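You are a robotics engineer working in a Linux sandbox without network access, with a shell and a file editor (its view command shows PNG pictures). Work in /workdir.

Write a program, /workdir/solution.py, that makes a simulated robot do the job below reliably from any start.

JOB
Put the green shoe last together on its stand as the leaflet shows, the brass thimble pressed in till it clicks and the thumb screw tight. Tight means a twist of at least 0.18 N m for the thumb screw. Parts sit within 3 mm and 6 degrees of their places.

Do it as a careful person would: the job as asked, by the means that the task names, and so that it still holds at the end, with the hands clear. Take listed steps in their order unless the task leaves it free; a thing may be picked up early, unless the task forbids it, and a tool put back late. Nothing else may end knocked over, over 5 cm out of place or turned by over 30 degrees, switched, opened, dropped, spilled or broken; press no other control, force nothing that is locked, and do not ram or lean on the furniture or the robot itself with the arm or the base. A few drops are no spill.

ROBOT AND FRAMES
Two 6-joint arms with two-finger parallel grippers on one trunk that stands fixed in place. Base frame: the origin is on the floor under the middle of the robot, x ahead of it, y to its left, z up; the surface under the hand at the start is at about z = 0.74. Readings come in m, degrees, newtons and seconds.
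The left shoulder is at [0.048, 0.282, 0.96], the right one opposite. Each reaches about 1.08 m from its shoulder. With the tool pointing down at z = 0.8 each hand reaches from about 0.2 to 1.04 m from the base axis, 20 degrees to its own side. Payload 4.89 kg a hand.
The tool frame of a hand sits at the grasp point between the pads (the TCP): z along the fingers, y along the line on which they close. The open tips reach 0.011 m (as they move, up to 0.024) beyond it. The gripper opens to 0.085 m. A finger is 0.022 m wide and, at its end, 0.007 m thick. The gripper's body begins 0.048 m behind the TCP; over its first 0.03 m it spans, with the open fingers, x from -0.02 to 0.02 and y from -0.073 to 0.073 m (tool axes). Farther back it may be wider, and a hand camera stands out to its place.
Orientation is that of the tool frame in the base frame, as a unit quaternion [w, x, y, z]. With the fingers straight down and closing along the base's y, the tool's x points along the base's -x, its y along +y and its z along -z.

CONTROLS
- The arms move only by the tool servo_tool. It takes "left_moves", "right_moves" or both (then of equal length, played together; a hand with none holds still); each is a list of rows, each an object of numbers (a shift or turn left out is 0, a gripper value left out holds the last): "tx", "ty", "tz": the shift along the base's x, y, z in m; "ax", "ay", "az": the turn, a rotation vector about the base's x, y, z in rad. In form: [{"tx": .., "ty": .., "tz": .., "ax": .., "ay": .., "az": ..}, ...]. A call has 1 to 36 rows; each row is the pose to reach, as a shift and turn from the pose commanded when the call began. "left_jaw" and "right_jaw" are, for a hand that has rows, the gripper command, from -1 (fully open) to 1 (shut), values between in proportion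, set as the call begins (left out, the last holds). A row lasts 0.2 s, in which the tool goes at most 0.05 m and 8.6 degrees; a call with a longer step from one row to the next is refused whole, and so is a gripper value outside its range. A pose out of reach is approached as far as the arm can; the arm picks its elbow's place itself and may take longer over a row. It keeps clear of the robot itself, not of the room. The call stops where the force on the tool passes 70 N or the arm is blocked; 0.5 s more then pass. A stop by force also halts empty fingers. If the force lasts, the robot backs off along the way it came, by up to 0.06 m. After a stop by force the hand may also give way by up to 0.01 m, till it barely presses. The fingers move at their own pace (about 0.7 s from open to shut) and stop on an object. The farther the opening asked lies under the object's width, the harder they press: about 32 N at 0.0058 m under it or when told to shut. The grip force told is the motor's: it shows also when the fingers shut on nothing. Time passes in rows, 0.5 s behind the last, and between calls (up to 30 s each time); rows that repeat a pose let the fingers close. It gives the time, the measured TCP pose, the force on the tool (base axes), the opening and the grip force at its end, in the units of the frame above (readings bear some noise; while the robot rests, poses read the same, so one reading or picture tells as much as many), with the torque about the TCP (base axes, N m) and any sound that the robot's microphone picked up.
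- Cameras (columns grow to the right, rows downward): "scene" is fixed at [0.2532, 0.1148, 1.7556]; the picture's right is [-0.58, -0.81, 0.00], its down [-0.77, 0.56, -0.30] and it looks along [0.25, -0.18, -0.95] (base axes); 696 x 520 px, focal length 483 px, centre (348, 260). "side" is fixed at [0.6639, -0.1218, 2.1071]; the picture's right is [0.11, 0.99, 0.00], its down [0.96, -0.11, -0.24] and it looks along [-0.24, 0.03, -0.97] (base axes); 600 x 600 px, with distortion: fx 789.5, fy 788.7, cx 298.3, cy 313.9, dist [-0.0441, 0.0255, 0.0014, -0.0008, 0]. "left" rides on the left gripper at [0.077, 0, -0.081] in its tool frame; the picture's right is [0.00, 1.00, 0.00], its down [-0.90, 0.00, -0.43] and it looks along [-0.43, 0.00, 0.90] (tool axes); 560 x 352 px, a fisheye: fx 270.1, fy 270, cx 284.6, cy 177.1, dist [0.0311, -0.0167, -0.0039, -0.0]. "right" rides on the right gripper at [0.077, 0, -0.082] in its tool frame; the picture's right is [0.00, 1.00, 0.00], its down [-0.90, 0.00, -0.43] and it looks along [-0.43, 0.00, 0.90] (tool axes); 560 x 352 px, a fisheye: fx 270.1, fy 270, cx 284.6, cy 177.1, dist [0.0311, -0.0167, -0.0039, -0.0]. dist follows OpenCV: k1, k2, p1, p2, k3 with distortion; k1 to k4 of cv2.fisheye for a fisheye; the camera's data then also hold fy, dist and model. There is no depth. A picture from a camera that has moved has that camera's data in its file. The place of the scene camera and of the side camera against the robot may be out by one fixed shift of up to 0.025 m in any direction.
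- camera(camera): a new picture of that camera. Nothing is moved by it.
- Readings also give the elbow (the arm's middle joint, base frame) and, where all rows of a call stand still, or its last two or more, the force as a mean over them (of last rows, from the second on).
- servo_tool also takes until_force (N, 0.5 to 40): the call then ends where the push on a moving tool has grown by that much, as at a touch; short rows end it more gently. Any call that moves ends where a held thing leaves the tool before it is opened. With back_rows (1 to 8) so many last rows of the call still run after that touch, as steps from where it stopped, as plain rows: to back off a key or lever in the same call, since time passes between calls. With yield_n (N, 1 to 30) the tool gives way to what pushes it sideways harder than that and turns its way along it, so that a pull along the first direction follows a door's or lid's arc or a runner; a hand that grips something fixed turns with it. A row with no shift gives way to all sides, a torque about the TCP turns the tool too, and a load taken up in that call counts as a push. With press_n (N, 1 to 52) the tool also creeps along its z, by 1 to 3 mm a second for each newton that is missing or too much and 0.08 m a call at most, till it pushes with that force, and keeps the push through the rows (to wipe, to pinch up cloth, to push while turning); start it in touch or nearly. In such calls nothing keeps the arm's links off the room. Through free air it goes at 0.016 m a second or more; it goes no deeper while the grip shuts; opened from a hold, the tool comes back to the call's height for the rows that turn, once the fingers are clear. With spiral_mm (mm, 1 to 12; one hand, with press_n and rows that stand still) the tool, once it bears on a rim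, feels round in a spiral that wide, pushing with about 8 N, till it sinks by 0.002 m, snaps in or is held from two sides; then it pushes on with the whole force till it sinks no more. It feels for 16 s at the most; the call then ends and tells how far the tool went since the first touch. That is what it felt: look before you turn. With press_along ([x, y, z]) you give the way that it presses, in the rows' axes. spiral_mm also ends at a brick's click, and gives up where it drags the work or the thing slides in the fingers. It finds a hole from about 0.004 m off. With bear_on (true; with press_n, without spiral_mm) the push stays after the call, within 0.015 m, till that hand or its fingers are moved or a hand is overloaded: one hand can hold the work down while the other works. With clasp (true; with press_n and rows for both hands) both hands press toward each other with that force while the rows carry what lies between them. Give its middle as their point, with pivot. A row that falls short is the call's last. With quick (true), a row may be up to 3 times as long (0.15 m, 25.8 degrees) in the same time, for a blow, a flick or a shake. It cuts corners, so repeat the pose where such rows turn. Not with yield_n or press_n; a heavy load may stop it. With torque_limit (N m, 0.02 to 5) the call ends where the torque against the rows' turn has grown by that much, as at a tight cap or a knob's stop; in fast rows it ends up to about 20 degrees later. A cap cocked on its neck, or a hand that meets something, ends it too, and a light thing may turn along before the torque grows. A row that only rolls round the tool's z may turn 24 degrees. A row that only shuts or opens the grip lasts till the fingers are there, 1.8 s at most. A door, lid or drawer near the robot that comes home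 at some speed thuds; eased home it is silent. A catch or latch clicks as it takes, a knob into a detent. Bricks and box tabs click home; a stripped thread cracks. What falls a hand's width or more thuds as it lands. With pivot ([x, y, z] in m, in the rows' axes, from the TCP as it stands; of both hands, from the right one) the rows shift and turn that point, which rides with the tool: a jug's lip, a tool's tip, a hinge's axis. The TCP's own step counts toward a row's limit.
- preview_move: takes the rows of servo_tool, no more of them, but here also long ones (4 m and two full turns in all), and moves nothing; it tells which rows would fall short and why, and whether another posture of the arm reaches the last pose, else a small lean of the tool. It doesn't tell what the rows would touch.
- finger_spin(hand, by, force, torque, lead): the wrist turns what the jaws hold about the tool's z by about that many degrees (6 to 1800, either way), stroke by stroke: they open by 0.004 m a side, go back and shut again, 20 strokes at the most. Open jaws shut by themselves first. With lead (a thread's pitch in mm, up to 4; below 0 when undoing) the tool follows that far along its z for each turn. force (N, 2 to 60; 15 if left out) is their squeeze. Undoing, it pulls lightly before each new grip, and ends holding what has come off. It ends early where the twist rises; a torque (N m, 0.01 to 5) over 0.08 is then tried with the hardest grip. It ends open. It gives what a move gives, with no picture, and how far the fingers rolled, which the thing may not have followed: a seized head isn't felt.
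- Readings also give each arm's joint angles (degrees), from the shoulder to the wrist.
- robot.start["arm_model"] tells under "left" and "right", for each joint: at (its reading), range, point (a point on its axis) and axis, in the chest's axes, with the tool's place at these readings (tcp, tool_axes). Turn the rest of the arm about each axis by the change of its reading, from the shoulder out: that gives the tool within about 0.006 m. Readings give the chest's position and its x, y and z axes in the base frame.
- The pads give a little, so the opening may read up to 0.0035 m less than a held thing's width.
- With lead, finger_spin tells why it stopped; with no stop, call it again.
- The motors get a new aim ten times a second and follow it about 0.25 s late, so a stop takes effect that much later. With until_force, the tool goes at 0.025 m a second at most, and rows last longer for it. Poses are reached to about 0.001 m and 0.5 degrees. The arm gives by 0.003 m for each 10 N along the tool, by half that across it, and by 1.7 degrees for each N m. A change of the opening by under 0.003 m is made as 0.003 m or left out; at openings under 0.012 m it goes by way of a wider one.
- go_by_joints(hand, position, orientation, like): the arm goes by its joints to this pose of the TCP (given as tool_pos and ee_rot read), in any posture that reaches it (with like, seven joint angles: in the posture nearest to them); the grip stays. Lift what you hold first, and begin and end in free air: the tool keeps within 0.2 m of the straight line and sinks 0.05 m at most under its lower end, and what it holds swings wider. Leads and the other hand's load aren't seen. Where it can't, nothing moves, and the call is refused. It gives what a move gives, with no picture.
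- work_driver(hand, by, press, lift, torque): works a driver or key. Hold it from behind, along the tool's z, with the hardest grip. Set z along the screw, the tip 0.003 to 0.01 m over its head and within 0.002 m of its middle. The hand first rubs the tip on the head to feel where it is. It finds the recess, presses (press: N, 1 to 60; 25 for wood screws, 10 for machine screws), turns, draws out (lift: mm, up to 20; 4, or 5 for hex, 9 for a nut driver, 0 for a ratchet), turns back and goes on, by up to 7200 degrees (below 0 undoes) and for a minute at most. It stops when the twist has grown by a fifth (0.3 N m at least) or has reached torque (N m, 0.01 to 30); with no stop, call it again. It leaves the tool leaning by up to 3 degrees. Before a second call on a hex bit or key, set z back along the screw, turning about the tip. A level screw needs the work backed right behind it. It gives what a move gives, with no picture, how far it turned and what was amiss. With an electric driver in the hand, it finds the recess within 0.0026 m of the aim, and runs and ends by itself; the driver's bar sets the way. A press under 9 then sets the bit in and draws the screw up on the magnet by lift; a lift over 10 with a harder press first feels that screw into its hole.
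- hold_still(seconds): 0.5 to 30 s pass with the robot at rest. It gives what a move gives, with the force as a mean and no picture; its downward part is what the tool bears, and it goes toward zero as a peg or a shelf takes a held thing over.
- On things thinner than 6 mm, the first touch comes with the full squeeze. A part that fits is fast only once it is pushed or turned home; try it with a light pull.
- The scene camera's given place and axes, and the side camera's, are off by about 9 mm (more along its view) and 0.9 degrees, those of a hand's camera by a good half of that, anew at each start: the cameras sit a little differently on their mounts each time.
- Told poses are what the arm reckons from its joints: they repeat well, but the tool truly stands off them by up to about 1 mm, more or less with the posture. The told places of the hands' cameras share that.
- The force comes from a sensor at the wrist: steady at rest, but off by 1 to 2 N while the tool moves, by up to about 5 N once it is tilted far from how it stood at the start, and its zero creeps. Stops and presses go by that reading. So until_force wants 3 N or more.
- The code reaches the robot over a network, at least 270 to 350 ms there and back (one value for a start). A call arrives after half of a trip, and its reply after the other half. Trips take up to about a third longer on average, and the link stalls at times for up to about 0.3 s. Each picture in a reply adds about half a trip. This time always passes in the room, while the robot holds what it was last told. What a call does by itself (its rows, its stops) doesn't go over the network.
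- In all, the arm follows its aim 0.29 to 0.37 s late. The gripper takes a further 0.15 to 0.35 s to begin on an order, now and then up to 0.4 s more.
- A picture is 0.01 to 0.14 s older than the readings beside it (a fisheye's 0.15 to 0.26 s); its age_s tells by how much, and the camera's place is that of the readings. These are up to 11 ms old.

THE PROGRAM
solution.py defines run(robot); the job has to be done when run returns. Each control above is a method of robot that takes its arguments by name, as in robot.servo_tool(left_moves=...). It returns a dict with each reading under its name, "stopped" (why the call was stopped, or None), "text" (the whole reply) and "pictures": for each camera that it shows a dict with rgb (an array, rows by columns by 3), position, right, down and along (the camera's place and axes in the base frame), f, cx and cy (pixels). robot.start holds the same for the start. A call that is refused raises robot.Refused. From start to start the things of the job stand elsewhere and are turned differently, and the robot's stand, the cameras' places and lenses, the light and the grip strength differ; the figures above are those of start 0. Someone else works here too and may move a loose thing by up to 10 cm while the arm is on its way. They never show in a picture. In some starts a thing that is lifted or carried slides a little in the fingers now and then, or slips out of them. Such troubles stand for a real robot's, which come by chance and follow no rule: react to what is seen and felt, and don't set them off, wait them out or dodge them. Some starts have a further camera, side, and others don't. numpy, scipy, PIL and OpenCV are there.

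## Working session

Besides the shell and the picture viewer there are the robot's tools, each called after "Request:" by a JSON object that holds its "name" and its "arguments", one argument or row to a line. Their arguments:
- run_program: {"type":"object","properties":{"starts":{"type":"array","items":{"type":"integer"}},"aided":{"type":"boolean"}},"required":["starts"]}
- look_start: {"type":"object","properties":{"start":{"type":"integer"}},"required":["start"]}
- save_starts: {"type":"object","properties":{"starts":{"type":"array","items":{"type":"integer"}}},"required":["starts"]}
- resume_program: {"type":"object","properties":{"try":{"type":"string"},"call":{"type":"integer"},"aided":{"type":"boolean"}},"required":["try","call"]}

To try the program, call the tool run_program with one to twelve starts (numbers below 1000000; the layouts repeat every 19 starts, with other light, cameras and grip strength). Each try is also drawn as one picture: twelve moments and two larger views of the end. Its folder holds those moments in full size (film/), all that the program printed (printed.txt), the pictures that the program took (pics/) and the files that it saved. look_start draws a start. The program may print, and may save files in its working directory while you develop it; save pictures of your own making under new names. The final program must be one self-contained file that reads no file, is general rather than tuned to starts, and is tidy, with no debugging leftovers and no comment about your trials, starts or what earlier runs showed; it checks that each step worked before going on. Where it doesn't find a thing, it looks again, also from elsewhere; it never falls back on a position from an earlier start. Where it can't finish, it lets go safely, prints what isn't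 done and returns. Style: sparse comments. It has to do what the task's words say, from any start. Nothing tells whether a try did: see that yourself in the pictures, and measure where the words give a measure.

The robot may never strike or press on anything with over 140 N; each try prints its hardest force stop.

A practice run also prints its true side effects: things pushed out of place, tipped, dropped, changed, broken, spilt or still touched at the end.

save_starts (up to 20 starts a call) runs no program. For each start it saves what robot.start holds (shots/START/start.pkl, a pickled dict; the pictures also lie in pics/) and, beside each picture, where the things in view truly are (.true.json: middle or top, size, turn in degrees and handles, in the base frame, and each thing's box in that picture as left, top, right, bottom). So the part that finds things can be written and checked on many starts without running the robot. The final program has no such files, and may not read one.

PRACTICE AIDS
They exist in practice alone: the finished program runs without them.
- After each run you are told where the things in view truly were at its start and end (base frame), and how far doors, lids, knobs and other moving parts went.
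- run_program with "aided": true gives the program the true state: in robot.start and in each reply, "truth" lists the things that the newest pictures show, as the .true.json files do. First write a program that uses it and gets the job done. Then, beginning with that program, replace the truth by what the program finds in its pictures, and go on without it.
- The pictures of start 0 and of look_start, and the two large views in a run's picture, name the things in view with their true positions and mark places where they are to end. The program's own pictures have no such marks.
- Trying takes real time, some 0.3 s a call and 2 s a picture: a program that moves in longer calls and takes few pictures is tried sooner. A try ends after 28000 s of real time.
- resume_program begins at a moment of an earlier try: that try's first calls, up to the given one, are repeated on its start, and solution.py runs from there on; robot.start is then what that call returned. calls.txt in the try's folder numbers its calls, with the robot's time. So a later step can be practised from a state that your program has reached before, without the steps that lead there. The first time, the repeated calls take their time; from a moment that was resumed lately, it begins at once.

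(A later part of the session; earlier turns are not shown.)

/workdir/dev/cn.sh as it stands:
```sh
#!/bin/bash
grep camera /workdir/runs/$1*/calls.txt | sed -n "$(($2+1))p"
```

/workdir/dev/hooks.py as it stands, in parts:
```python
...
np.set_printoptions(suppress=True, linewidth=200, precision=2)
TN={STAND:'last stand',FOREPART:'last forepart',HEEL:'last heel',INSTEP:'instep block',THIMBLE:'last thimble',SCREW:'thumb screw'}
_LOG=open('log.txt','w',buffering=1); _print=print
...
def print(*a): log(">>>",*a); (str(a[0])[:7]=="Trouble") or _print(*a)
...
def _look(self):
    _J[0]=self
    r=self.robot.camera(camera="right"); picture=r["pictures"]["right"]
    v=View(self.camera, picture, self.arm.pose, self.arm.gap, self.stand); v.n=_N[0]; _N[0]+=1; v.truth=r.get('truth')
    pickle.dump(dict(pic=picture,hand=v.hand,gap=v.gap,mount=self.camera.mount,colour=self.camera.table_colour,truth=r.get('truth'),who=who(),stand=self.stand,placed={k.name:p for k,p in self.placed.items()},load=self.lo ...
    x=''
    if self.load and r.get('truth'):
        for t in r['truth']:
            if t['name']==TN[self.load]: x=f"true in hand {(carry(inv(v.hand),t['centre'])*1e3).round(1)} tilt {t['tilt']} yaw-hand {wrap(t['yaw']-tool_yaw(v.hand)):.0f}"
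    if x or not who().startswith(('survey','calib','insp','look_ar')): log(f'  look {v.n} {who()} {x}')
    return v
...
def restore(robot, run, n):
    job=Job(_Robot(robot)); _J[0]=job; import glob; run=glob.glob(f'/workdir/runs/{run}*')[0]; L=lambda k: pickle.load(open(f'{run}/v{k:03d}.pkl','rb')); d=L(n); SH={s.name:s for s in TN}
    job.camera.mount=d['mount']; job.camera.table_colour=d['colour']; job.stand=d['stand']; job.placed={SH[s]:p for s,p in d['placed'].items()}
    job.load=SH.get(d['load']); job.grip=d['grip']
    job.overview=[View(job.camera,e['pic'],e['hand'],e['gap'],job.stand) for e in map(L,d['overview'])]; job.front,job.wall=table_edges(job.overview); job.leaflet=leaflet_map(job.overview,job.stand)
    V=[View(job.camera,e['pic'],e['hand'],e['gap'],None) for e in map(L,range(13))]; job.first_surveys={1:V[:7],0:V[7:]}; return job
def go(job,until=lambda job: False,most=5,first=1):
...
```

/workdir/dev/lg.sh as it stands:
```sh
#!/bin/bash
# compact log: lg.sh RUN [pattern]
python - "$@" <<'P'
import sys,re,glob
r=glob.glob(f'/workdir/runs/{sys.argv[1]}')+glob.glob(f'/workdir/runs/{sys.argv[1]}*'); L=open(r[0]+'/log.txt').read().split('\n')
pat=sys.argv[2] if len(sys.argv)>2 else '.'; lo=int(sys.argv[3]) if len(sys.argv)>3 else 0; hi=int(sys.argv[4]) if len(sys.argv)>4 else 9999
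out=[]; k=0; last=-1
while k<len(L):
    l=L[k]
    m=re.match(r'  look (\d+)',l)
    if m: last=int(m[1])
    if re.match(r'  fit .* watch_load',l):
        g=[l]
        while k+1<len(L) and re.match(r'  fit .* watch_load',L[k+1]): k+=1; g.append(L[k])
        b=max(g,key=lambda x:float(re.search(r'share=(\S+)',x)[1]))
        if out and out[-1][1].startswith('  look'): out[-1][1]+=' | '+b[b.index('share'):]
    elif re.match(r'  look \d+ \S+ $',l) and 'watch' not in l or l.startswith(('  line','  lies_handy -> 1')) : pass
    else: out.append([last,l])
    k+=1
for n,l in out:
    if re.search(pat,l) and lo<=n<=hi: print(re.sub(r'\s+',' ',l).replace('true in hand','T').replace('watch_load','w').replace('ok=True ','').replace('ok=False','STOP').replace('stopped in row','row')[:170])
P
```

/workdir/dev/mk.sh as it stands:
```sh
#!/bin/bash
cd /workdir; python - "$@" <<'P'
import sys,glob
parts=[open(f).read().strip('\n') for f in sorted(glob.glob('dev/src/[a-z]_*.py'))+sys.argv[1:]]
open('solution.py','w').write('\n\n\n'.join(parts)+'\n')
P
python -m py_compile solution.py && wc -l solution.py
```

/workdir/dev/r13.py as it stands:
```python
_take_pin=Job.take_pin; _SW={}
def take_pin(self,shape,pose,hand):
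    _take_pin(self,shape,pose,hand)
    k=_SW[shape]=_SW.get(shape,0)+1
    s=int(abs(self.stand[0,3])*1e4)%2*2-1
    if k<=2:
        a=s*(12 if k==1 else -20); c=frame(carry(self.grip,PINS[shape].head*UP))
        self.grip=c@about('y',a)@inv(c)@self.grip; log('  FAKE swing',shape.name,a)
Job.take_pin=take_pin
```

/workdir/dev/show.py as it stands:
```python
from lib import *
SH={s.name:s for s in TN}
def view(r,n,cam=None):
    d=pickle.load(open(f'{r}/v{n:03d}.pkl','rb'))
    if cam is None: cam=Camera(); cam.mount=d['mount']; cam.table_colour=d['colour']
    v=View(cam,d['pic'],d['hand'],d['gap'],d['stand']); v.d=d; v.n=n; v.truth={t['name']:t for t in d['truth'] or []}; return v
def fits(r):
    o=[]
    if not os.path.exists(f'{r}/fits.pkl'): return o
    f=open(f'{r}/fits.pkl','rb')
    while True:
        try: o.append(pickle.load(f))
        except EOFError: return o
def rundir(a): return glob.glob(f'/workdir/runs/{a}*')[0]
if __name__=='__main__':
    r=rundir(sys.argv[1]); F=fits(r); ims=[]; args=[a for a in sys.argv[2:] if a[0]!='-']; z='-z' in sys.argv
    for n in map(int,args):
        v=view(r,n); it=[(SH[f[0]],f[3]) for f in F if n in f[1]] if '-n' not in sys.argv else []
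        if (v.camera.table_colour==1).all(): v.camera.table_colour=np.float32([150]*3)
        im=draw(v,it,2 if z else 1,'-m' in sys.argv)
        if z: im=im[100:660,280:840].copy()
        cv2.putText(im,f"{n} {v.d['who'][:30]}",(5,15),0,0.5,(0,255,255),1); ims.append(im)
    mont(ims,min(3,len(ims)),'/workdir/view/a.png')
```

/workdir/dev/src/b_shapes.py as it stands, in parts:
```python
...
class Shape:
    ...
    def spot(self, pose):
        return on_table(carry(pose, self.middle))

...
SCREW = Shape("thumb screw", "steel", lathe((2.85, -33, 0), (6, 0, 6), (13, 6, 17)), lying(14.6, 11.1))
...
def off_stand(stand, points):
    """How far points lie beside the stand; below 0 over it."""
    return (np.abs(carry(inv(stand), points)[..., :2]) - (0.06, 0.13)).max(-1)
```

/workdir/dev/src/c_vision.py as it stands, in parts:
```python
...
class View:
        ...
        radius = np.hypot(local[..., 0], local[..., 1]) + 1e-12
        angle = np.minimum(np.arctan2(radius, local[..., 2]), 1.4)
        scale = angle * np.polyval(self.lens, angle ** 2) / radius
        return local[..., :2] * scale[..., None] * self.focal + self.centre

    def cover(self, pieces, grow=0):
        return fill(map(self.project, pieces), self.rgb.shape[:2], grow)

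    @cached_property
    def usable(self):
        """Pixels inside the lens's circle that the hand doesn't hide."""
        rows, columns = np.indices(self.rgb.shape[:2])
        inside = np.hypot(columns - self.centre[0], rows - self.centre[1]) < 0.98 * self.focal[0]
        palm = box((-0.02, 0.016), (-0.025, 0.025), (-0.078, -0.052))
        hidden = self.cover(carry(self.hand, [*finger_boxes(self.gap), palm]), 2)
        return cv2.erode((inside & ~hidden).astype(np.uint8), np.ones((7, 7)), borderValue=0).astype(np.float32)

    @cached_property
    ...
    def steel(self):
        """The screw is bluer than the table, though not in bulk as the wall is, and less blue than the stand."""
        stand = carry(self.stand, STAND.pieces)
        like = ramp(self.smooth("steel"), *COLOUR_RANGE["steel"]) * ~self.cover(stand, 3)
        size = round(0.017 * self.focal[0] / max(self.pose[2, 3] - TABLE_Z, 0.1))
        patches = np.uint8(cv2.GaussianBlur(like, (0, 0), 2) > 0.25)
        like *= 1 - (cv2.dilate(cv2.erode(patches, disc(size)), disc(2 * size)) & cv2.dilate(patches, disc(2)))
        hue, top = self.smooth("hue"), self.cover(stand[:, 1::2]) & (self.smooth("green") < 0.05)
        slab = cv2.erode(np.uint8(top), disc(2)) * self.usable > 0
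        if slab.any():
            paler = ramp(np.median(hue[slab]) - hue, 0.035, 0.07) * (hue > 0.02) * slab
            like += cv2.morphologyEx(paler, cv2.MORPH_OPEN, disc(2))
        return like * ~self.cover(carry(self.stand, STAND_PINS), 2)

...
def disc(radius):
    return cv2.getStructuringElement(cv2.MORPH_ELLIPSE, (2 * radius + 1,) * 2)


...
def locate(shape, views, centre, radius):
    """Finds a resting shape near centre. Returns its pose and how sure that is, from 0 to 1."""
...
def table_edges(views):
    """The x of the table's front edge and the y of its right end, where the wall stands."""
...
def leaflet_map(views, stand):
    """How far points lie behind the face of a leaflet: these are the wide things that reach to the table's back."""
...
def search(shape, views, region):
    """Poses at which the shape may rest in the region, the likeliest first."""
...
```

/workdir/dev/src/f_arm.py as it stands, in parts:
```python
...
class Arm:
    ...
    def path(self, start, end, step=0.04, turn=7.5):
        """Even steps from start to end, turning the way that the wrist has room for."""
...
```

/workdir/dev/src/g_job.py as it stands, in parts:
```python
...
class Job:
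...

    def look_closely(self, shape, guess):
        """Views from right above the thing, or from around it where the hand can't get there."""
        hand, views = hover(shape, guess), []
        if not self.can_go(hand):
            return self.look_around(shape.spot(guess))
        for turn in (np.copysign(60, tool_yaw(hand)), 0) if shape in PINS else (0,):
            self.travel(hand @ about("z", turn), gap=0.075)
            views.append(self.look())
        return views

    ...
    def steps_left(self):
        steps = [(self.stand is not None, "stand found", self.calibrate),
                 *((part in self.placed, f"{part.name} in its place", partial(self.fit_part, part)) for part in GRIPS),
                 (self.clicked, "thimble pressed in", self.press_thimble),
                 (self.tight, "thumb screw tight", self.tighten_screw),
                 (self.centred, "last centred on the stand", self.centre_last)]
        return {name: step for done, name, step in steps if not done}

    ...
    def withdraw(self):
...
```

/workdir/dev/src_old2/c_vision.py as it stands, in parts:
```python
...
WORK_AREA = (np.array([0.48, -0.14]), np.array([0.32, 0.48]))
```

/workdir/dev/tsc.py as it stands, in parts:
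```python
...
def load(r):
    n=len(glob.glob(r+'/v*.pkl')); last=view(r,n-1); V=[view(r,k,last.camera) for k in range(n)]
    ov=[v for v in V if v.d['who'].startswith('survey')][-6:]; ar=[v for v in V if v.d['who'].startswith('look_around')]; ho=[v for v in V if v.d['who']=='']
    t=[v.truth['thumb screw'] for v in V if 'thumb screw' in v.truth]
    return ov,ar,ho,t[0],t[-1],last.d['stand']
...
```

View /workdir/view/a.png

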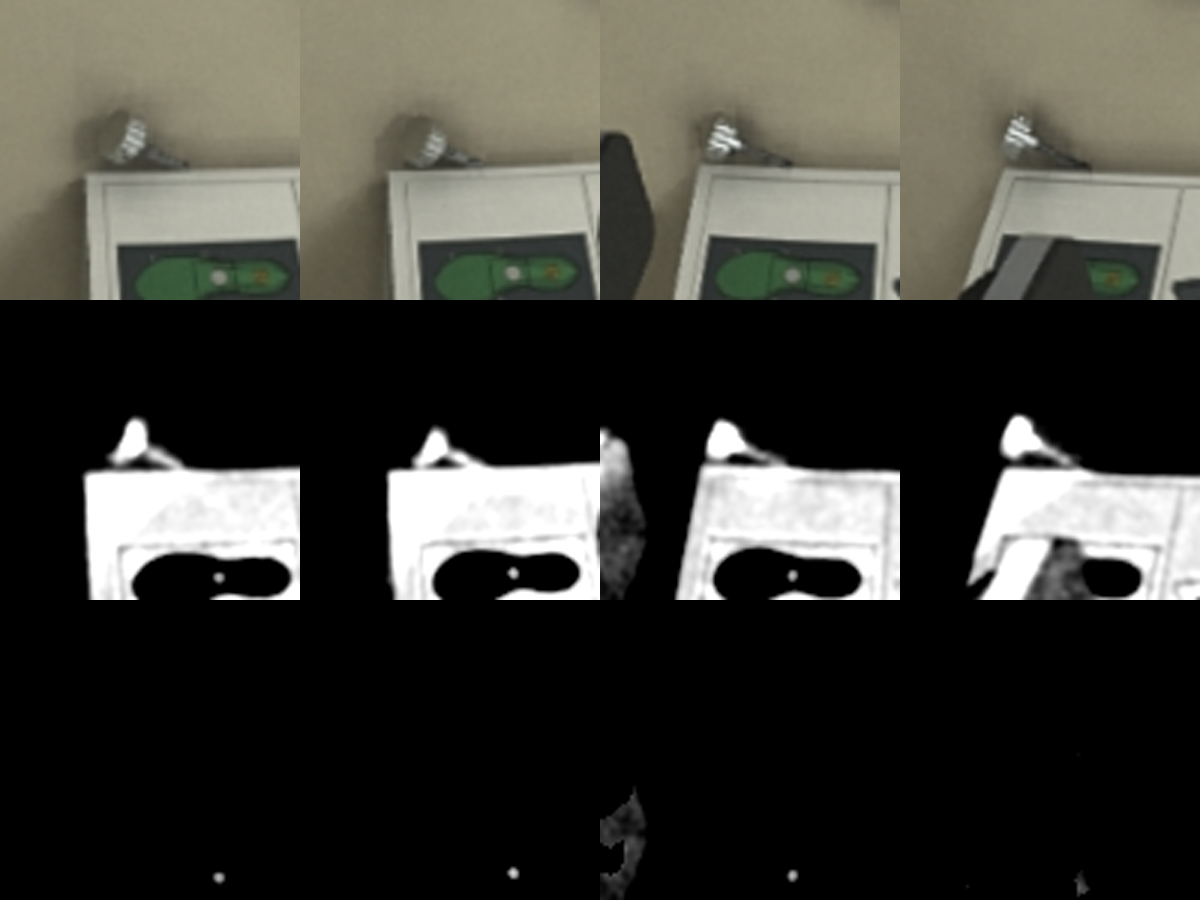

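```bash
cd /workdir/dev; nproc; cat > tl2.py <<'E'
import show, lib, inspect
from show import *
from multiprocessing import Pool
src=open('/workdir/dev/src/c_vision.py').read()
def variant(expr):
    i=src.index('    @cached_property\n    def steel'); j=src.index('    @cached_property\n    def wood')
    g=dict(lib.__dict__); exec('class X:\n'+src[i:j].replace('disc(2 * size)',f'disc({expr})'),g); p=g['X'].__dict__['steel']; View.steel=p
def one(a):
    r,expr=a; variant(expr); cv2.setNumThreads(1)
    F=[f for f in fits(r) if f[0]=='thumb screw' and f[4]>0.33]
    if not F: return None
    G=[f for f in F if pickle.load(open(f'{r}/v{f[1][-1]:03d}.pkl','rb'))['who'].startswith('look_closely')]
    if not G: return None
    f=G[0]; d=view(r,f[1][-1])
    if 'overview' not in d.d: return None
    ov=[view(r,n,d.camera) for n in d.d['overview']]; T=SCREW.spot(f[3])
    if ov[0].stand is None: return None
    L=leaflet_map(ov,d.stand); front,wall=table_edges(ov)
    ok=lambda p: min(-L(p),p[0]-front,p[1]-wall)>0.007 and off_stand(d.stand,p)>0
    s=[(sc,p) for sc,p in search(SCREW,ov,WORK_AREA) if ok(SCREW.spot(p))]
    k=[i for i,(sc,p) in enumerate(s) if norm(SCREW.spot(p)-T)<0.025]
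    q,sure=locate(SCREW,[view(r,n,d.camera) for n in f[1]],T,0.05)
    return (k[0] if k else 99, s[k[0]][0] if k else 0, max([sc for i,(sc,p) in enumerate(s) if i not in k]+[0]), sure, norm(SCREW.spot(q)-T)*1e3)
if __name__=='__main__':
    R=sorted(glob.glob('/workdir/runs/03[3-9]_*')+glob.glob('/workdir/runs/04[0-1]_*')+glob.glob('/workdir/runs/024_*')); R=[r for r in R if os.path.exists(r+'/fits.pkl')]
    with Pool(4) as P:
        out={e:P.map(one,[(r,e) for r in R]) for e in sys.argv[1:]}
    for i,r in enumerate(R):
        if out[sys.argv[1]][i]: print(r[14:],' | '.join('%d %.2f %.2f  %.2f %.1f'%o[i] for o in out.values()))
E
time timeout 560 python tl2.py '2*size' 'size+3'
```

```text
2
024_start57 0 0.57 0.00  0.45 0.0 | 0 0.57 0.00  0.45 0.0
024_start58 0 0.41 0.27  0.45 2.8 | 0 0.40 0.27  0.45 2.8
024_start59 0 0.44 0.19  0.58 0.0 | 0 0.44 0.12  0.58 0.0
024_start60 0 0.54 0.29  0.47 0.0 | 0 0.55 0.27  0.47 0.0
024_start61 0 0.20 0.00  0.53 0.0 | 0 0.34 0.11  0.54 0.0
024_start63 0 0.55 0.14  0.52 0.0 | 0 0.55 0.13  0.52 0.0
024_start64 0 0.55 0.00  0.50 0.1 | 0 0.55 0.16  0.50 0.1
024_start65 0 0.46 0.00  0.55 0.0 | 0 0.46 0.00  0.55 0.0
024_start66 0 0.55 0.19  0.52 0.0 | 0 0.55 0.15  0.52 0.0
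033_start100 0 0.48 0.19  0.45 0.0 | 0 0.48 0.15  0.45 0.0
033_start101 0 0.51 0.00  0.61 0.0 | 0 0.51 0.00  0.61 0.0
033_start92 0 0.39 0.17  0.40 0.0 | 0 0.39 0.00  0.40 0.0
033_start93 0 0.45 0.25  0.52 0.0 | 0 0.45 0.25  0.52 0.0
033_start94 0 0.64 0.22  0.62 0.0 | 0 0.64 0.17  0.62 0.0
033_start95 0 0.51 0.00  0.44 0.1 | 0 0.51 0.00  0.44 0.1
033_start96 0 0.37 0.23  0.40 0.4 | 0 0.39 0.23  0.40 0.4
033_start97 0 0.51 0.20  0.58 0.0 | 0 0.51 0.20  0.58 0.0
033_start98 0 0.46 0.00  0.44 0.0 | 0 0.46 0.15  0.44 0.0
039_start108 0 0.62 0.00  0.45 0.0 | 0 0.62 0.23  0.45 0.0
039_start109 0 0.49 0.00  0.53 0.0 | 0 0.49 0.11  0.53 0.0
039_start110 0 0.46 0.00  0.50 0.0 | 0 0.46 0.24  0.50 0.0
039_start111 0 0.32 0.20  0.42 0.0 | 0 0.32 0.20  0.42 0.0
039_start112 0 0.42 0.25  0.62 0.0 | 0 0.42 0.25  0.62 0.0
039_start113 0 0.62 0.13  0.66 0.0 | 0 0.62 0.17  0.66 0.0
039_start114 0 0.47 0.12  0.40 0.7 | 0 0.47 0.12  0.40 0.7
039_start115 0 0.47 0.27  0.36 0.3 | 0 0.47 0.27  0.36 0.3
039_start116 0 0.52 0.00  0.56 0.0 | 0 0.52 0.13  0.56 0.0
039_start117 0 0.51 0.17  0.57 0.0 | 0 0.53 0.17  0.57 0.0
039_start118 0 0.24 0.00  0.56 0.0 | 0 0.37 0.00  0.56 0.0
039_start119 0 0.59 0.00  0.48 0.0 | 0 0.59 0.14  0.48 0.0
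041_start120 0 0.46 0.00  0.62 0.0 | 0 0.46 0.00  0.62 0.0
041_start121 0 0.59 0.21  0.45 0.0 | 0 0.59 0.21  0.45 0.0
041_start122 0 0.48 0.00  0.54 0.0 | 0 0.48 0.00  0.54 0.0
041_start123 0 0.45 0.13  0.49 0.1 | 0 0.45 0.17  0.49 0.1
041_start124 0 0.32 0.10  0.54 0.1 | 0 0.41 0.15  0.54 0.1
041_start125 0 0.49 0.24  0.61 0.0 | 0 0.49 0.24  0.61 0.0
041_start126 0 0.58 0.13  0.61 0.0 | 0 0.58 0.13  0.61 0.0
041_start127 0 0.59 0.11  0.56 0.1 | 0 0.59 0.12  0.56 0.1
041_start128 0 0.50 0.00  0.51 0.0 | 0 0.50 0.12  0.51 0.0
041_start129 0 0.68 0.14  0.54 1.8 | 0 0.68 0.22  0.54 1.8
real	4m9.077s
user	7m35.991s
sys	0m3.252s
```

```bash
cd /workdir/dev; sed -i 's/disc(2 \* size))/disc(size + 3))/' src/c_vision.py; grep -n 'size + 3' src/c_vision.py; grep -n -B8 -A3 "isn't in its hole" ../runs/048_start136/log.txt | cut -c1-160; cat drops.py | head -30
```

```text
82:        like *= 1 - (cv2.dilate(cv2.erode(patches, disc(size)), disc(size + 3)) & cv2.dilate(patches, disc(2)))
334:    score *= cv2.GaussianBlur(bare, (0, 0), size + 3) > 0.2
163-  1009s set_pin<tighten_screw [4] ok=False off=[0.6 0.3 2.6] z=0.8456 F=[-0.5, -0.8, 1.4] gap=0.0252 
164-  1024s head_height<g [4] ok=False off=[ 0.3 -0.2 18.1] z=0.8648 F=[1.1, 0.0, 2.0] gap=0.0 
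165-  head_height -> 0.0221
166-  1031s close_on<tighten_screw [] ok=True off=[0. 0. 0.] z=0.8535 F=[1.1, -0.5, 0.3] gap=0.0 
167->>> Trouble: the fingers missed the thumb screw
168-  fit stand inspect<work share=0.99 change=[ 0.1 -0.2 -2.5  0.   0.  -0. ] on stand=[ 0.1 -0.2 -2.5  0.   0.  -0. ]
169-  fit forepart inspect<work share=0.88 change=[ 0.  -0.2  0.2 -0.   0.  -0.8] on stand=[ 0.5  1.4  0.9  0.  -0.2  1.7]
170-  fit heel inspect<work share=0.90 change=[ 0.1 -0.   0.1  0.   0.2 -0.3] on stand=[ 5.8  1.7  1.3 -0.5  0.1  2.4]
171:>>> Trouble: the thumb screw isn't in its hole
172-  fit stand inspect<work share=1.00 change=[-0.1 -0.1 -2.6  0.   0.  -0. ] on stand=[-0.1 -0.1 -2.6  0.   0.  -0. ]
173-  fit forepart inspect<work share=0.89 change=[-0.1  0.1 -0.1 -0.   0.   0. ] on stand=[ 0.5  1.6  0.8 -0.  -0.1  1.7]
174-  fit heel inspect<work share=0.90 change=[-0.   0.  -0.3  0.   0.2  0.2] on stand=[ 5.9  1.8  1.  -0.5  0.3  2.7]
import sys,glob,re
for r in sorted(sum((glob.glob(f'/workdir/runs/{a}*') for a in sys.argv[1:]),[])):
    L=open(r+'/log.txt').read().split('\n')
    for k,l in enumerate(L):
        if l.startswith('>>>') and re.search('left the tool|slipped|DROP',l):
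            near=next((x for x in L[k:] if 'stray_points' in x),''); m=re.match(r'  stray_points (.*) near (\[[^]]*\])',near)
            end=next((j for j in range(k+1,len(L)) if L[j].startswith('>>>') or 'close_on' in L[j] and 'gap=0.0' in L[j] and '[]' in L[j]),len(L)-1)
            t=[re.search(r'sure=(\S+)',x)[1]+' '+x[x.index('TRUE'):] if 'TRUE' in x else re.search(r'sure=(\S+)',x)[1]+'?' for x in L[k:end] if 'locate_stray' in x]
            print(r.split('/')[-1],L[k-1].split()[1][:22],m and m[1],m and re.sub(r'[. ]+',' ',m[2]),'->',t[-1:] ,len(t),L[end][:50] if L[end].startswith('>>>') else '')
```

```bash
cd /workdir/dev; ./cn.sh 048_start136 117; ./cn.sh 048_start136 118;  python - <<'E'
import pickle
for n in range(108,121):
    d=pickle.load(open(f'/workdir/runs/048_start136/v{n:03d}.pkl','rb')); print(n,d['who'],list(d['placed']),d['overview'])
E
```

```text
466 1073.4 s camera
472 1094.3 s camera
108 look_closely<close_look ['forepart', 'heel', 'instep block', 'thimble'] [94, 95, 96, 97, 98, 99, 100]
109 look_closely<close_look ['forepart', 'heel', 'instep block', 'thimble'] [94, 95, 96, 97, 98, 99, 100]
110 survey<work ['forepart', 'heel', 'instep block', 'thimble', 'thumb screw'] [94, 95, 96, 97, 98, 99, 100]
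111 survey<work ['forepart', 'heel', 'instep block', 'thimble', 'thumb screw'] [94, 95, 96, 97, 98, 99, 100]
112 survey<work ['forepart', 'heel', 'instep block', 'thimble', 'thumb screw'] [94, 95, 96, 97, 98, 99, 100]
113 survey<work ['forepart', 'heel', 'instep block', 'thimble', 'thumb screw'] [94, 95, 96, 97, 98, 99, 100]
114 survey<work ['forepart', 'heel', 'instep block', 'thimble', 'thumb screw'] [94, 95, 96, 97, 98, 99, 100]
115 survey<work ['forepart', 'heel', 'instep block', 'thimble', 'thumb screw'] [94, 95, 96, 97, 98, 99, 100]
116 inspect<work ['forepart', 'heel', 'instep block', 'thimble', 'thumb screw'] [110, 111, 112, 113, 114, 115]
117 inspect<work ['forepart', 'heel', 'instep block', 'thimble', 'thumb screw'] [110, 111, 112, 113, 114, 115]
118 survey<work ['forepart', 'heel', 'instep block', 'thimble'] [110, 111, 112, 113, 114, 115]
119 survey<work ['forepart', 'heel', 'instep block', 'thimble'] [110, 111, 112, 113, 114, 115]
120 survey<work ['forepart', 'heel', 'instep block', 'thimble'] [110, 111, 112, 113, 114, 115]
```

```bash
cd /workdir/dev; cat > r17.py <<'E'
def run(robot):
    job=restore(robot,'048_start136',118); job.clicked=True; job.astray[SCREW]=np.array([0.558,-0.115,0.819])
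    go(job,lambda j: False,5,2)
    job.withdraw(); print(list(job.steps_left()))
E
./mk.sh dev/hooks.py dev/r17.py
```

```text
1731 solution.py
```

Request:
{"name": "resume_program", "arguments": {
  "try": "048_start136",
  "call": 472,
  "aided": true
}}

```text
start 136: the program ran to its end; ended at 1646 s after 157 calls; force stops 0; side effects: none; picture: runs/053_start136/film.png
truly, at the start (base frame, m): last stand middle [0.565, -0.12, 0.757], turned -179.0 degrees; last forepart middle [0.633, -0.389, 0.762], turned 65.0 degrees; last heel middle [0.436, -0.007, 0.77], turned -32.0 degrees; instep block middle [0.666, 0.087, 0.753], turned -115.0 degrees; last thimble middle [0.475, -0.084, 0.749], turned -17.0 degrees; thumb screw middle [0.677, 0.006, 0.749], turned -18.0 degrees; side panel middle [0.557, 0.186, 0.757], turned -90.0 degrees; eyestay middle [0.5, 0.23, 0.757], turned 0.0 degrees; overlay board middle [0.545, 0.23, 0.748], turned -90.0 degrees; eyestay middle [0.45, 0.23, 0.757], turned 0.0 degrees; side panel middle [0.557, 0.274, 0.757], turned 90.0 degrees; toe cap middle [0.632, 0.23, 0.757], turned -90.0 degrees; leaflet middle [0.834, -0.14, 0.873], turned -90.0 degrees; clamp button middle [0.38, 0.41, 0.746], turned -90.0 degrees; parts block middle [0.43, -0.14, 0.761], turned -90.0 degrees; stitching pallet middle [0.54, 0.47, 0.752], turned -90.0 degrees
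truly, at the end (base frame, m): last stand middle [0.565, -0.12, 0.757], turned -179.0 degrees; last forepart middle [0.566, -0.16, 0.78], turned -179.0 degrees; last heel middle [0.563, -0.056, 0.788], turned -179.0 degrees; instep block middle [0.562, -0.118, 0.804], turned -177.0 degrees; last thimble middle [0.563, -0.052, 0.81], turned 151.0 degrees; thumb screw middle [0.561, -0.112, 0.809], turned 106.0 degrees; parts block middle [0.43, -0.14, 0.761], turned -90.0 degrees; clamp button middle [0.38, 0.41, 0.746], turned -90.0 degrees; stitching pallet middle [0.54, 0.47, 0.752], turned -90.0 degrees; mesh vamp middle [0.54, 0.72, 0.759], turned -90.0 degrees; vamp rest middle [0.535, 0.72, 0.748], turned -90.0 degrees; side panel middle [0.557, 0.274, 0.757], turned 90.0 degrees; eyestay middle [0.45, 0.23, 0.757], turned 0.0 degrees
[]
```

```bash
cd /workdir/dev; ./lg.sh 053 | cut -c1-170 | head -50
```

```text
 locate thumb screw sure=0.56 at [ 723.7 -318.9 740. ] yaw -123.6 moved 2
 crowding 0.0 yaw -124
 1264s close_on<take_pin [] off=[0. 0. 0.1] z=0.7696 F=[0.1, -0.1, 1.2] gap=0.0252 
 1285s set_pin<tighten_screw [4] STOP off=[0.7 0.1 1.1] z=0.8489 F=[0.2, -0.4, 2.6] gap=0.0252 
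 1299s head_height<g [4] STOP off=[ 0.3 0.4 17. ] z=0.8637 F=[0.7, -0.2, 1.1] gap=0.0 
 head_height -> 0.021
 1306s close_on<pinch_head [] off=[0.1 0. 0.1] z=0.8528 F=[1.0, -0.4, 1.7] gap=0.0252 
 1373s spin [0.5601, -0.1144, 0.8506] fingers rolled: 1030.0 strokes: 7
 1386s head_height<g [4] STOP off=[ 0.3 -0.1 13.7] z=0.8604 F=[0.6, -0.7, 2.1] gap=0.0 
 head_height -> 0.0177
 1393s close_on<pinch_head [] off=[0. 0.3 0.2] z=0.8494 F=[0.6, 1.1, 1.1] gap=0.0255 
 1459s spin [0.5611, -0.1139, 0.8485] fingers rolled: 1030.0 strokes: 7
 1472s head_height<g [4] STOP off=[-0.6 0.3 10.9] z=0.8576 F=[0.8, -0.5, 1.7] gap=0.0 
 head_height -> 0.0149
 1479s close_on<pinch_head [] off=[0.1 0.1 0.1] z=0.8465 F=[1.8, 0.1, 1.2] gap=0.026 
 1496s spin [0.5614, -0.1138, 0.8465] fingers rolled: 90.0 strokes: 3 stopped: the twist at the wrist rose to the torque asked for
 1508s head_height<g [4] STOP off=[ 0.3 0.2 10.7] z=0.8574 F=[0.4, -0.4, 2.1] gap=0.0 
 head_height -> 0.0147
 fit stand inspect<centre_last share=0.99 change=[ 0.2 -0.2 -2.6 0. 0. -0. ] on stand=[ 0.2 -0.2 -2.6 0. 0. -0. ]
 fit forepart inspect<centre_last share=0.90 change=[-0.3 -0.3 -0. -0.1 -0. -1.1] on stand=[-0. 1.4 0.6 -0.1 -0.2 0.5]
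 fit heel inspect<centre_last share=0.88 change=[-2.3 -0.8 0.2 0. 0.1 -0.4] on stand=[ 3.4 0.9 1.3 -0.4 0.3 2.2]
 1542s close_on<centre_last [] off=[0.2 0. 0.1] z=0.8050 F=[0.3, 0.3, 1.1] gap=0.0515 
 fit stand inspect<centre_last share=1.00 change=[-0. 0.1 -2.4 0. -0. -0. ] on stand=[-0. 0.1 -2.4 0. -0. -0. ]
 fit forepart inspect<centre_last share=0.91 change=[-0.1 0.2 -0.2 -0.1 0. 0.1] on stand=[-0.1 1.5 0.4 -0.2 -0.1 0.6]
 fit heel inspect<centre_last share=0.89 change=[ 1.3 -0.4 0.6 0. 0.1 0.6] on stand=[ 1.4 -0.5 0.6 0. 0.1 0.6]
 1580s close_on<centre_last [] off=[-0.2 -0.4 0.3] z=0.8044 F=[0.2, -0.6, 1.0] gap=0.052 
 fit stand inspect<centre_last share=0.98 change=[-0.1 0.1 -2.6 0. 0. -0. ] on stand=[-0.1 0.1 -2.6 0. 0. -0. ]
 fit forepart inspect<centre_last share=0.91 change=[-0.1 -0.1 0.2 -0.1 -0. -0. ] on stand=[-0.1 1.2 0.6 -0.3 -0.2 0.6]
 fit heel inspect<centre_last share=0.87 change=[ 0.3 0.3 0.6 -0. 0.1 -0.1] on stand=[ 0.4 0.2 0.6 -0. 0.1 -0. ]
 1618s close_on<centre_last [] off=[-0.6 0.6 -0.1] z=0.7996 F=[0.2, -2.1, 2.9] gap=0.0533 
 fit stand inspect<centre_last share=0.99 change=[ 0. -0.1 -2.5 0. -0. 0. ] on stand=[ 0. -0.1 -2.5 0. -0. 0. ]
 fit forepart inspect<centre_last share=0.90 change=[ 0.9 0.1 0.7 -0.1 -0. -0.1] on stand=[ 1. 0.3 0.7 -0.1 -0. -0.1]
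 fit heel inspect<centre_last share=0.85 change=[ 0.3 -0.5 0.1 -0. 0. -0.4] on stand=[ 0.7 -0.1 0.7 -0.1 0.1 -0.4]
>>> []
```

```bash
cd /workdir/dev; ./mk.sh dev/hooks.py dev/r13.py
```

```text
1736 solution.py
```

Request:
{"name": "run_program", "arguments": {
  "starts": [133,136,140,130],
  "aided": true
}}

```text
start 133: the program ran to its end; ended at 1747 s after 691 calls; force stops 0; side effects: none; picture: runs/054_start133/film.png
truly, at the start (base frame, m): last stand middle [0.543, -0.076, 0.757], turned 170.0 degrees; last forepart middle [0.394, -0.321, 0.762], turned 54.0 degrees; last heel middle [0.381, 0.085, 0.77], turned 62.0 degrees; instep block middle [0.343, 0.189, 0.753], turned -136.0 degrees; last thimble middle [0.33, -0.127, 0.749], turned -171.0 degrees; thumb screw middle [0.482, 0.125, 0.749], turned -180.0 degrees; side panel middle [0.507, 0.286, 0.757], turned -90.0 degrees; toe cap middle [0.582, 0.33, 0.757], turned -90.0 degrees; overlay board middle [0.495, 0.33, 0.748], turned -90.0 degrees; side panel middle [0.507, 0.374, 0.757], turned 90.0 degrees; eyestay middle [0.45, 0.33, 0.757], turned 0.0 degrees; leaflet middle [0.763, -0.048, 0.873], turned -93.0 degrees; eyestay middle [0.4, 0.33, 0.757], turned 0.0 degrees; parts block middle [0.38, -0.04, 0.761], turned -90.0 degrees
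truly, at the end (base frame, m): last stand middle [0.543, -0.076, 0.757], turned 170.0 degrees; last forepart middle [0.538, -0.116, 0.78], turned 170.0 degrees; last heel middle [0.555, -0.012, 0.788], turned 170.0 degrees; instep block middle [0.541, -0.075, 0.804], turned 171.0 degrees; last thimble middle [0.556, -0.009, 0.81], turned 105.0 degrees; thumb screw middle [0.542, -0.068, 0.809], turned -136.0 degrees; clamp button middle [0.33, 0.51, 0.746], turned -90.0 degrees; stitching pallet middle [0.49, 0.57, 0.752], turned -90.0 degrees; parts block middle [0.38, -0.04, 0.761], turned -90.0 degrees; side panel middle [0.507, 0.374, 0.757], turned 90.0 degrees; eyestay middle [0.4, 0.33, 0.757], turned 0.0 degrees; eyestay middle [0.45, 0.33, 0.757], turned 0.0 degrees; overlay board middle [0.495, 0.33, 0.748], turned -90.0 degrees; toe cap middle [0.582, 0.33, 0.757], turned -90.0 degrees; mesh vamp middle [0.49, 0.82, 0.759], turned -90.0 degrees; side panel middle [0.507, 0.286, 0.757], turned -90.0 degrees
The last is put together.

start 136: the program ran to its end; ended at 1502 s after 579 calls; force stops 0; side effects: none; picture: runs/054_start136/film.png
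truly, at the start (base frame, m): last stand middle [0.565, -0.12, 0.757], turned -179.0 degrees; last forepart middle [0.633, -0.389, 0.762], turned 65.0 degrees; last heel middle [0.436, -0.007, 0.77], turned -32.0 degrees; instep block middle [0.666, 0.087, 0.753], turned -115.0 degrees; last thimble middle [0.475, -0.084, 0.749], turned -17.0 degrees; thumb screw middle [0.677, 0.006, 0.749], turned -18.0 degrees; side panel middle [0.557, 0.186, 0.757], turned -90.0 degrees; eyestay middle [0.5, 0.23, 0.757], turned 0.0 degrees; overlay board middle [0.545, 0.23, 0.748], turned -90.0 degrees; eyestay middle [0.45, 0.23, 0.757], turned 0.0 degrees; side panel middle [0.557, 0.274, 0.757], turned 90.0 degrees; toe cap middle [0.632, 0.23, 0.757], turned -90.0 degrees; leaflet middle [0.834, -0.14, 0.873], turned -90.0 degrees; clamp button middle [0.38, 0.41, 0.746], turned -90.0 degrees; parts block middle [0.43, -0.14, 0.761], turned -90.0 degrees; stitching pallet middle [0.54, 0.47, 0.752], turned -90.0 degrees
truly, at the end (base frame, m): last stand middle [0.565, -0.12, 0.757], turned -179.0 degrees; last forepart middle [0.567, -0.161, 0.78], turned -179.0 degrees; last heel middle [0.563, -0.056, 0.788], turned -179.0 degrees; instep block middle [0.563, -0.12, 0.804], turned -179.0 degrees; last thimble middle [0.563, -0.053, 0.81], turned 105.0 degrees; thumb screw middle [0.562, -0.114, 0.809], turned 79.0 degrees; parts block middle [0.429, -0.14, 0.761], turned -90.0 degrees; clamp button middle [0.38, 0.41, 0.746], turned -90.0 degrees; stitching pallet middle [0.54, 0.47, 0.752], turned -90.0 degrees; mesh vamp middle [0.54, 0.72, 0.759], turned -90.0 degrees; vamp rest middle [0.535, 0.72, 0.748], turned -90.0 degrees; side panel middle [0.557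, 0.274, 0.757], turned 90.0 degrees; eyestay middle [0.45, 0.23, 0.757], turned 0.0 degrees
The last is put together.

start 140: the program ran to its end; ended at 1826 s after 724 calls; force stops 0; side effects: none; picture: runs/054_start140/film.png
truly, at the start (base frame, m): last stand middle [0.505, -0.006, 0.757], turned -170.0 degrees; last forepart middle [0.472, -0.299, 0.762], turned 131.0 degrees; last heel middle [0.299, 0.167, 0.77], turned 152.0 degrees; instep block middle [0.515, 0.191, 0.753], turned 73.0 degrees; last thimble middle [0.328, 0.017, 0.749], turned 2.0 degrees; thumb screw middle [0.274, -0.196, 0.749], turned 166.0 degrees; toe cap middle [0.532, 0.33, 0.757], turned -90.0 degrees; leaflet middle [0.734, 0.57, 0.873], turned -90.0 degrees; side panel middle [0.457, 0.374, 0.757], turned 90.0 degrees; side panel middle [0.457, 0.286, 0.757], turned -90.0 degrees; overlay board middle [0.445, 0.33, 0.748], turned -90.0 degrees; leaflet middle [0.713, -0.015, 0.873], turned -86.0 degrees; eyestay middle [0.4, 0.33, 0.757], turned 0.0 degrees; stitching pallet middle [0.44, 0.57, 0.752], turned -90.0 degrees; eyestay middle [0.35, 0.33, 0.757], turned 0.0 degrees; parts block middle [0.3, -0.03, 0.761], turned -73.0 degrees
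truly, at the end (base frame, m): last stand middle [0.505, -0.006, 0.757], turned -170.0 degrees; last forepart middle [0.514, -0.045, 0.78], turned -170.0 degrees; last heel middle [0.495, 0.058, 0.788], turned -170.0 degrees; instep block middle [0.503, -0.004, 0.804], turned -169.0 degrees; last thimble middle [0.494, 0.061, 0.81], turned 66.0 degrees; thumb screw middle [0.501, 0.001, 0.809], turned 153.0 degrees; stitching pallet middle [0.44, 0.57, 0.752], turned -90.0 degrees; clamp button middle [0.28, 0.51, 0.746], turned -90.0 degrees; side panel middle [0.457, 0.374, 0.757], turned 90.0 degrees; parts block middle [0.3, -0.03, 0.761], turned -73.0 degrees; eyestay middle [0.4, 0.33, 0.757], turned 0.0 degrees; eyestay middle [0.35, 0.33, 0.757], turned 0.0 degrees; overlay board middle [0.445, 0.33, 0.748], turned -90.0 degrees; toe cap middle [0.532, 0.33, 0.757], turned -90.0 degrees; leaflet middle [0.734, 0.57, 0.873], turned -90.0 degrees; side panel middle [0.457, 0.286, 0.757], turned -90.0 degrees
The last is put together.

start 130: the program ran to its end; ended at 1266 s after 575 calls; force stops 11, the hardest at 101 N; side effects: none; picture: runs/054_start130/film.png
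truly, at the start (base frame, m): last stand middle [0.45, -0.103, 0.757], turned -176.0 degrees; last forepart middle [0.465, -0.474, 0.762], turned -138.0 degrees; last heel middle [0.306, -0.01, 0.77], turned -62.0 degrees; instep block middle [0.578, 0.009, 0.753], turned 61.0 degrees; last thimble middle [0.412, 0.064, 0.749], turned 117.0 degrees; thumb screw middle [0.557, -0.155, 0.749], turned -168.0 degrees; toe cap middle [0.532, 0.18, 0.757], turned -90.0 degrees; leaflet middle [0.734, -0.19, 0.873], turned -90.0 degrees; side panel middle [0.457, 0.136, 0.757], turned -90.0 degrees; side panel middle [0.457, 0.224, 0.757], turned 90.0 degrees; overlay board middle [0.445, 0.18, 0.748], turned -90.0 degrees; eyestay middle [0.4, 0.18, 0.757], turned 0.0 degrees; leaflet middle [0.734, 0.42, 0.873], turned -90.0 degrees; eyestay middle [0.35, 0.18, 0.757], turned 0.0 degrees; parts block middle [0.33, -0.19, 0.761], turned -90.0 degrees
truly, at the end (base frame, m): last stand middle [0.45, -0.103, 0.757], turned -176.0 degrees; last forepart middle [0.444, -0.4, 0.762], turned -176.0 degrees; last heel middle [0.443, -0.039, 0.788], turned -177.0 degrees; instep block middle [0.438, -0.36, 0.786], turned -176.0 degrees; last thimble middle [0.443, -0.036, 0.81], turned -139.0 degrees; thumb screw middle [0.436, -0.353, 0.797], turned 90.0 degrees; parts block middle [0.33, -0.19, 0.761], turned -90.0 degrees; mesh vamp middle [0.44, 0.67, 0.759], turned -90.0 degrees; vamp rest middle [0.435, 0.67, 0.748], turned -90.0 degrees; stitching pallet middle [0.44, 0.42, 0.752], turned -90.0 degrees; clamp button middle [0.28, 0.36, 0.746], turned -90.0 degrees; leaflet middle [0.734, -0.19, 0.873], turned -90.0 degrees; leaflet middle [0.734, 0.42, 0.873],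 turned -90.0 degrees; side panel middle [0.457, 0.224, 0.757], turned 90.0 degrees
Not done: thumb screw tight, last centred on the stand
```

```bash
cd /workdir/dev; ./lg.sh 054_start130 | grep -v 'fit .*insp' | grep -A60 'FAKE swing thumb' | cut -c1-190 | head -80
```

```text
 FAKE swing thumb screw 12
 786s set_pin<tighten_screw [4] STOP off=[ 0.2 -0.1 26.7] z=0.8716 F=[-3.1, 0.9, 1.1] gap=0.026 
 788s set_pin<tighten_screw [8] off=[-0.3 -0.2 -0.5] z=0.8711 F=[-1.3, -0.2, 7.1] gap=0.026 
 795s set_pin<tighten_screw [8] spiral STOP off=[ 6.1 0.2 -28.2] z=0.8429 F=[-3.0, 1.1, 2.0] gap=0.026 the right tool went since the first touch: [0.0061, 0.0001, -0.0282
>>> Trouble: the thumb screw didn't find its hole
 lane from [442. -98.] to [ 460. -480.] yaw 55 room 0.117 hands 720 0.2s
 804s put_down<free_hand [4] STOP off=[-0.1 0.4 15.9] z=0.7867 F=[0.2, 0.9, -1.4] gap=0.026 
 stray_points thumb screw near [ 460. -480. 740.] [[468.0, -468.0, 758.0], [440.0, -388.0, 846.0]]
 stray_points thumb screw near [ 468. -468. 758.] [[468.0, -464.0, 758.0], [516.0, -416.0, 846.0]]
 identify thumb screw sure=0.60 middle [ 459.4 -477.9 750.2] tilt 75 views [99, 100, 101, 102, 103] TRUE [0.459, -0.478, 0.749] tilt 75
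 locate thumb screw sure=0.48 at [ 459.7 -477.8 740. ] yaw 50.0 moved 0
 crowding 0.0 yaw 50
 904s close_on<take_pin [] off=[0. 0.1 0.1] z=0.7686 F=[-0.3, 1.1, -0.3] gap=0.0253 
 FAKE swing thumb screw -20
 920s set_pin<tighten_screw [4] STOP off=[-0.3 0.6 23.6] z=0.8749 F=[-1.0, 0.0, 0.6] gap=0.0253 
 922s set_pin<tighten_screw [8] off=[-0.3 -0.1 -4.6] z=0.8703 F=[-2.3, 1.0, 0.5] gap=0.0253 
 928s set_pin<tighten_screw [8] spiral STOP off=[ -3.4 0.3 -23.2] z=0.8471 F=[-1.4, 0.1, 2.1] gap=0.0253 the right tool went since the first touch: [-0.0033, 0.0006, -0.0
>>> Trouble: the thumb screw isn't in its hole
 stray_points thumb screw near [447. -98. 819.] [[364.0, -108.0, 758.0], [636.0, 4.0, 758.0], [644.0, -68.0, 838.0]]
 stray_points thumb screw near [ 364. -108. 758.] [[364.0, -108.0, 758.0], [416.0, -160.0, 846.0], [376.0, -36.0, 838.0]]
 identify thumb screw sure=0.48 middle [ 378.3 -109.7 749.1] tilt 75 views [115, 116, 117, 118, 119] TRUE [0.384, -0.107, 0.759] tilt 105
 stray_points thumb screw near [636. 4. 758.] [[640.0, 4.0, 758.0], [560.0, 72.0, 830.0]]
 identify thumb screw sure=0.50 middle [644.5 -9.4 749.1] tilt 75 views [120, 121, 122, 123, 124] TRUE [0.384, -0.107, 0.759] tilt 105
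 stray_points thumb screw near [644. -68. 838.] [[640.0, -72.0, 750.0]]
 identify thumb screw sure=0.28 middle [639.4 -43.5 749.1] tilt 75 views [125, 126, 127, 128, 129] TRUE [0.384, -0.107, 0.759] tilt 105
 locate thumb screw sure=0.34 at [ 379.6 -112.1 740. ] yaw 178.1 moved 3
 crowding 274.1 yaw 178
 lane from [ 380. -112.] to [320. -60.] yaw 90 room 0.063 hands 658 0.2s
 grasps thumb screw n=630 0.4s [(19, 38, 0, 27), (19, 38, 0, 27), (20, 38, 0, 27), (28, 18, 0, 28)]
 1106s close_on<reach_for [] off=[0. 0. 0.1] z=0.7697 F=[0.2, -0.1, 1.1] gap=0.0265 
 1117s put_down<lay_out [4] STOP off=[-0.1 -0. 2.3] z=0.7699 F=[0.3, -0.1, 0.8] gap=0.0265 
 locate thumb screw sure=0.55 at [344.2 -71.6 740. ] yaw 74.2 moved 27
 locate thumb screw sure=0.40 at [345.5 -71.4 740. ] yaw 74.2 moved 1
 crowding 6.6 yaw 74
 lane from [346. -71.] to [ 400. -340.] yaw -55 room 0.095 hands 726 0.2s
 grasps thumb screw n=653 0.5s [(2, 54, 0, 28), (5, 34, 0, 27), (5, 54, 0, 28), (7, 54, 0, 28)]
 1156s close_on<reach_for [] off=[0. 0. 0.2] z=0.7672 F=[-0.3, -0.2, 1.3] gap=0.0271 
 1167s put_down<lay_out [4] STOP off=[0.1 0.2 1.6] z=0.7670 F=[0.5, -0.1, 0.6] gap=0.0271 
 locate thumb screw sure=0.46 at [ 400.9 -339.5 740. ] yaw -56.0 moved 1
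 crowding 0.0 yaw -56
 1195s close_on<take_pin [] off=[ 0.1 -0.1 0.1] z=0.7682 F=[-0.4, -0.4, 0.0] gap=0.0253 
 1209s set_pin<tighten_screw [4] STOP off=[ 0.1 0. 29.2] z=0.8773 F=[-2.4, 0.2, 1.8] gap=0.0253 
 1211s set_pin<tighten_screw [8] off=[-0.3 0.1 -0.2] z=0.8771 F=[-3.1, -0.7, 8.7] gap=0.0253 
 1230s set_pin<tighten_screw [8] spiral off=[ -7.1 1.3 -27.6] z=0.8495 F=[-1.1, 4.4, 5.4] gap=0.0253 the right tool went since the first touch: [-0.0062, 0.0012, -0.0011]
>>> Trouble: the thumb screw didn't find its hole
 lane from [433. -96.] to [ 440. -340.] yaw -55 room 0.104 hands 728 0.2s
 1236s convey<put_down [] STOP off=[-23.4 12.2 41. ] z=0.8244 F=[-0.9, -1.4, 3.1] gap=0.026 stops so far: 1, the hardest at 70 N row 19 (right hand): the force on the too
>>> Trouble: the hand was stopped: row 19 (right hand): the force on the tool passed its limit at 70 N (the readings are from after the stop); the commanded pose is now t
 lane from [ 433. -352.] to [ 440. -340.] yaw -55 room 0.104 hands 728 0.2s
 1237s convey<put_down [] STOP off=[-21.7 11.2 40.5] z=0.8239 F=[0.5, -0.8, 1.5] gap=0.026 stops so far: 2, the hardest at 75 N row 3 (right hand): the force on the tool 
>>> Trouble: the hand was stopped: row 3 (right hand): the force on the tool passed its limit at 75 N (the readings are from after the stop); the commanded pose is now th
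 lane from [ 434. -353.] to [ 440. -340.] yaw -55 room 0.104 hands 728 0.2s
 1239s convey<put_down [] STOP off=[-19.6 9.1 39.8] z=0.8232 F=[0.4, -0.1, 2.6] gap=0.0255 stops so far: 3, the hardest at 101 N row 3 (right hand): the force on the tool
>>> Trouble: the hand was stopped: row 3 (right hand): the force on the tool passed its limit at 101 N (the readings are from after the stop); the commanded pose is now t
 lane from [ 436. -355.] to [ 440. -340.] yaw -55 room 0.104 hands 728 0.2s
 1241s convey<put_down [] STOP off=[-18.1 8.2 39.3] z=0.8227 F=[-0.5, -1.3, 1.0] gap=0.0255 stops so far: 4, the hardest at 101 N row 3 (right hand): the force on the too
>>> Trouble: the hand was stopped: row 3 (right hand): the force on the tool passed its limit at 95 N (the readings are from after the stop); the commanded pose is now th
 lane from [ 438. -356.] to [ 440. -340.] yaw -55 room 0.104 hands 728 0.2s
 1243s convey<put_down [] STOP off=[-17.1 7.3 39.1] z=0.8225 F=[0.3, 0.2, 2.2] gap=0.0255 stops so far: 5, the hardest at 101 N row 3 (right hand): the force on the tool 
>>> Trouble: the hand was stopped: row 3 (right hand): the force on the tool passed its limit at 77 N (the readings are from after the stop); the commanded pose is now th
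 lane from [ 439. -357.] to [ 440. -340.] yaw -55 room 0.104 hands 728 0.2s
 1245s convey<put_down [] STOP off=[-15.6 6.1 38.9] z=0.8223 F=[0.2, -0.1, 0.3] gap=0.0253 stops so far: 6, the hardest at 101 N row 3 (right hand): the force on the tool
>>> Trouble: the hand was stopped: row 3 (right hand): the force on the tool passed its limit at 77 N (the readings are from after the stop); the commanded pose is now th
 lane from [ 440. -358.] to [ 440. -340.] yaw -55 room 0.104 hands 728 0.2s
 1247s convey<put_down [] STOP off=[-14.5 4.7 38.2] z=0.8216 F=[0.2, -0.1, 1.5] gap=0.0248 stops so far: 7, the hardest at 101 N row 3 (right hand): the force on the tool
>>> Trouble: the hand was stopped: row 3 (right hand): the force on the tool passed its limit at 86 N (the readings are from after the stop); the commanded pose is now th
 lane from [ 442. -360.] to [ 440. -340.] yaw -55 room 0.104 hands 728 0.2s
 1249s convey<put_down [] STOP off=[-12.6 3.1 37.8] z=0.8212 F=[0.4, 0.1, -1.7] gap=0.0248 stops so far: 8, the hardest at 101 N row 3 (right hand): the force on the tool
>>> Trouble: the hand was stopped: row 3 (right hand): the force on the tool passed its limit at 95 N (the readings are from after the stop); the commanded pose is now th
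 lane from [ 443. -361.] to [ 440. -380.] yaw 55 room 0.144 hands 742 0.2s
 1250s convey<put_down [] STOP off=[-12.3 -6.1 37.3] z=0.8207 F=[0.2, 0.2, 1.1] gap=0.0253 stops so far: 9, the hardest at 101 N row 3 (right hand): the force on the tool
>>> Trouble: the hand was stopped: row 3 (right hand): the force on the tool passed its limit at 77 N (the readings are from after the stop); the commanded pose is now th
 lane from [ 444. -362.] to [ 440. -380.] yaw 55 room 0.144 hands 742 0.2s
 1252s convey<put_down [] STOP off=[-11. -7.5 37. ] z=0.8204 F=[-0.3, -0.9, 0.5] gap=0.0253 stops so far: 10, the hardest at 101 N row 3 (right hand): the force on the to
```

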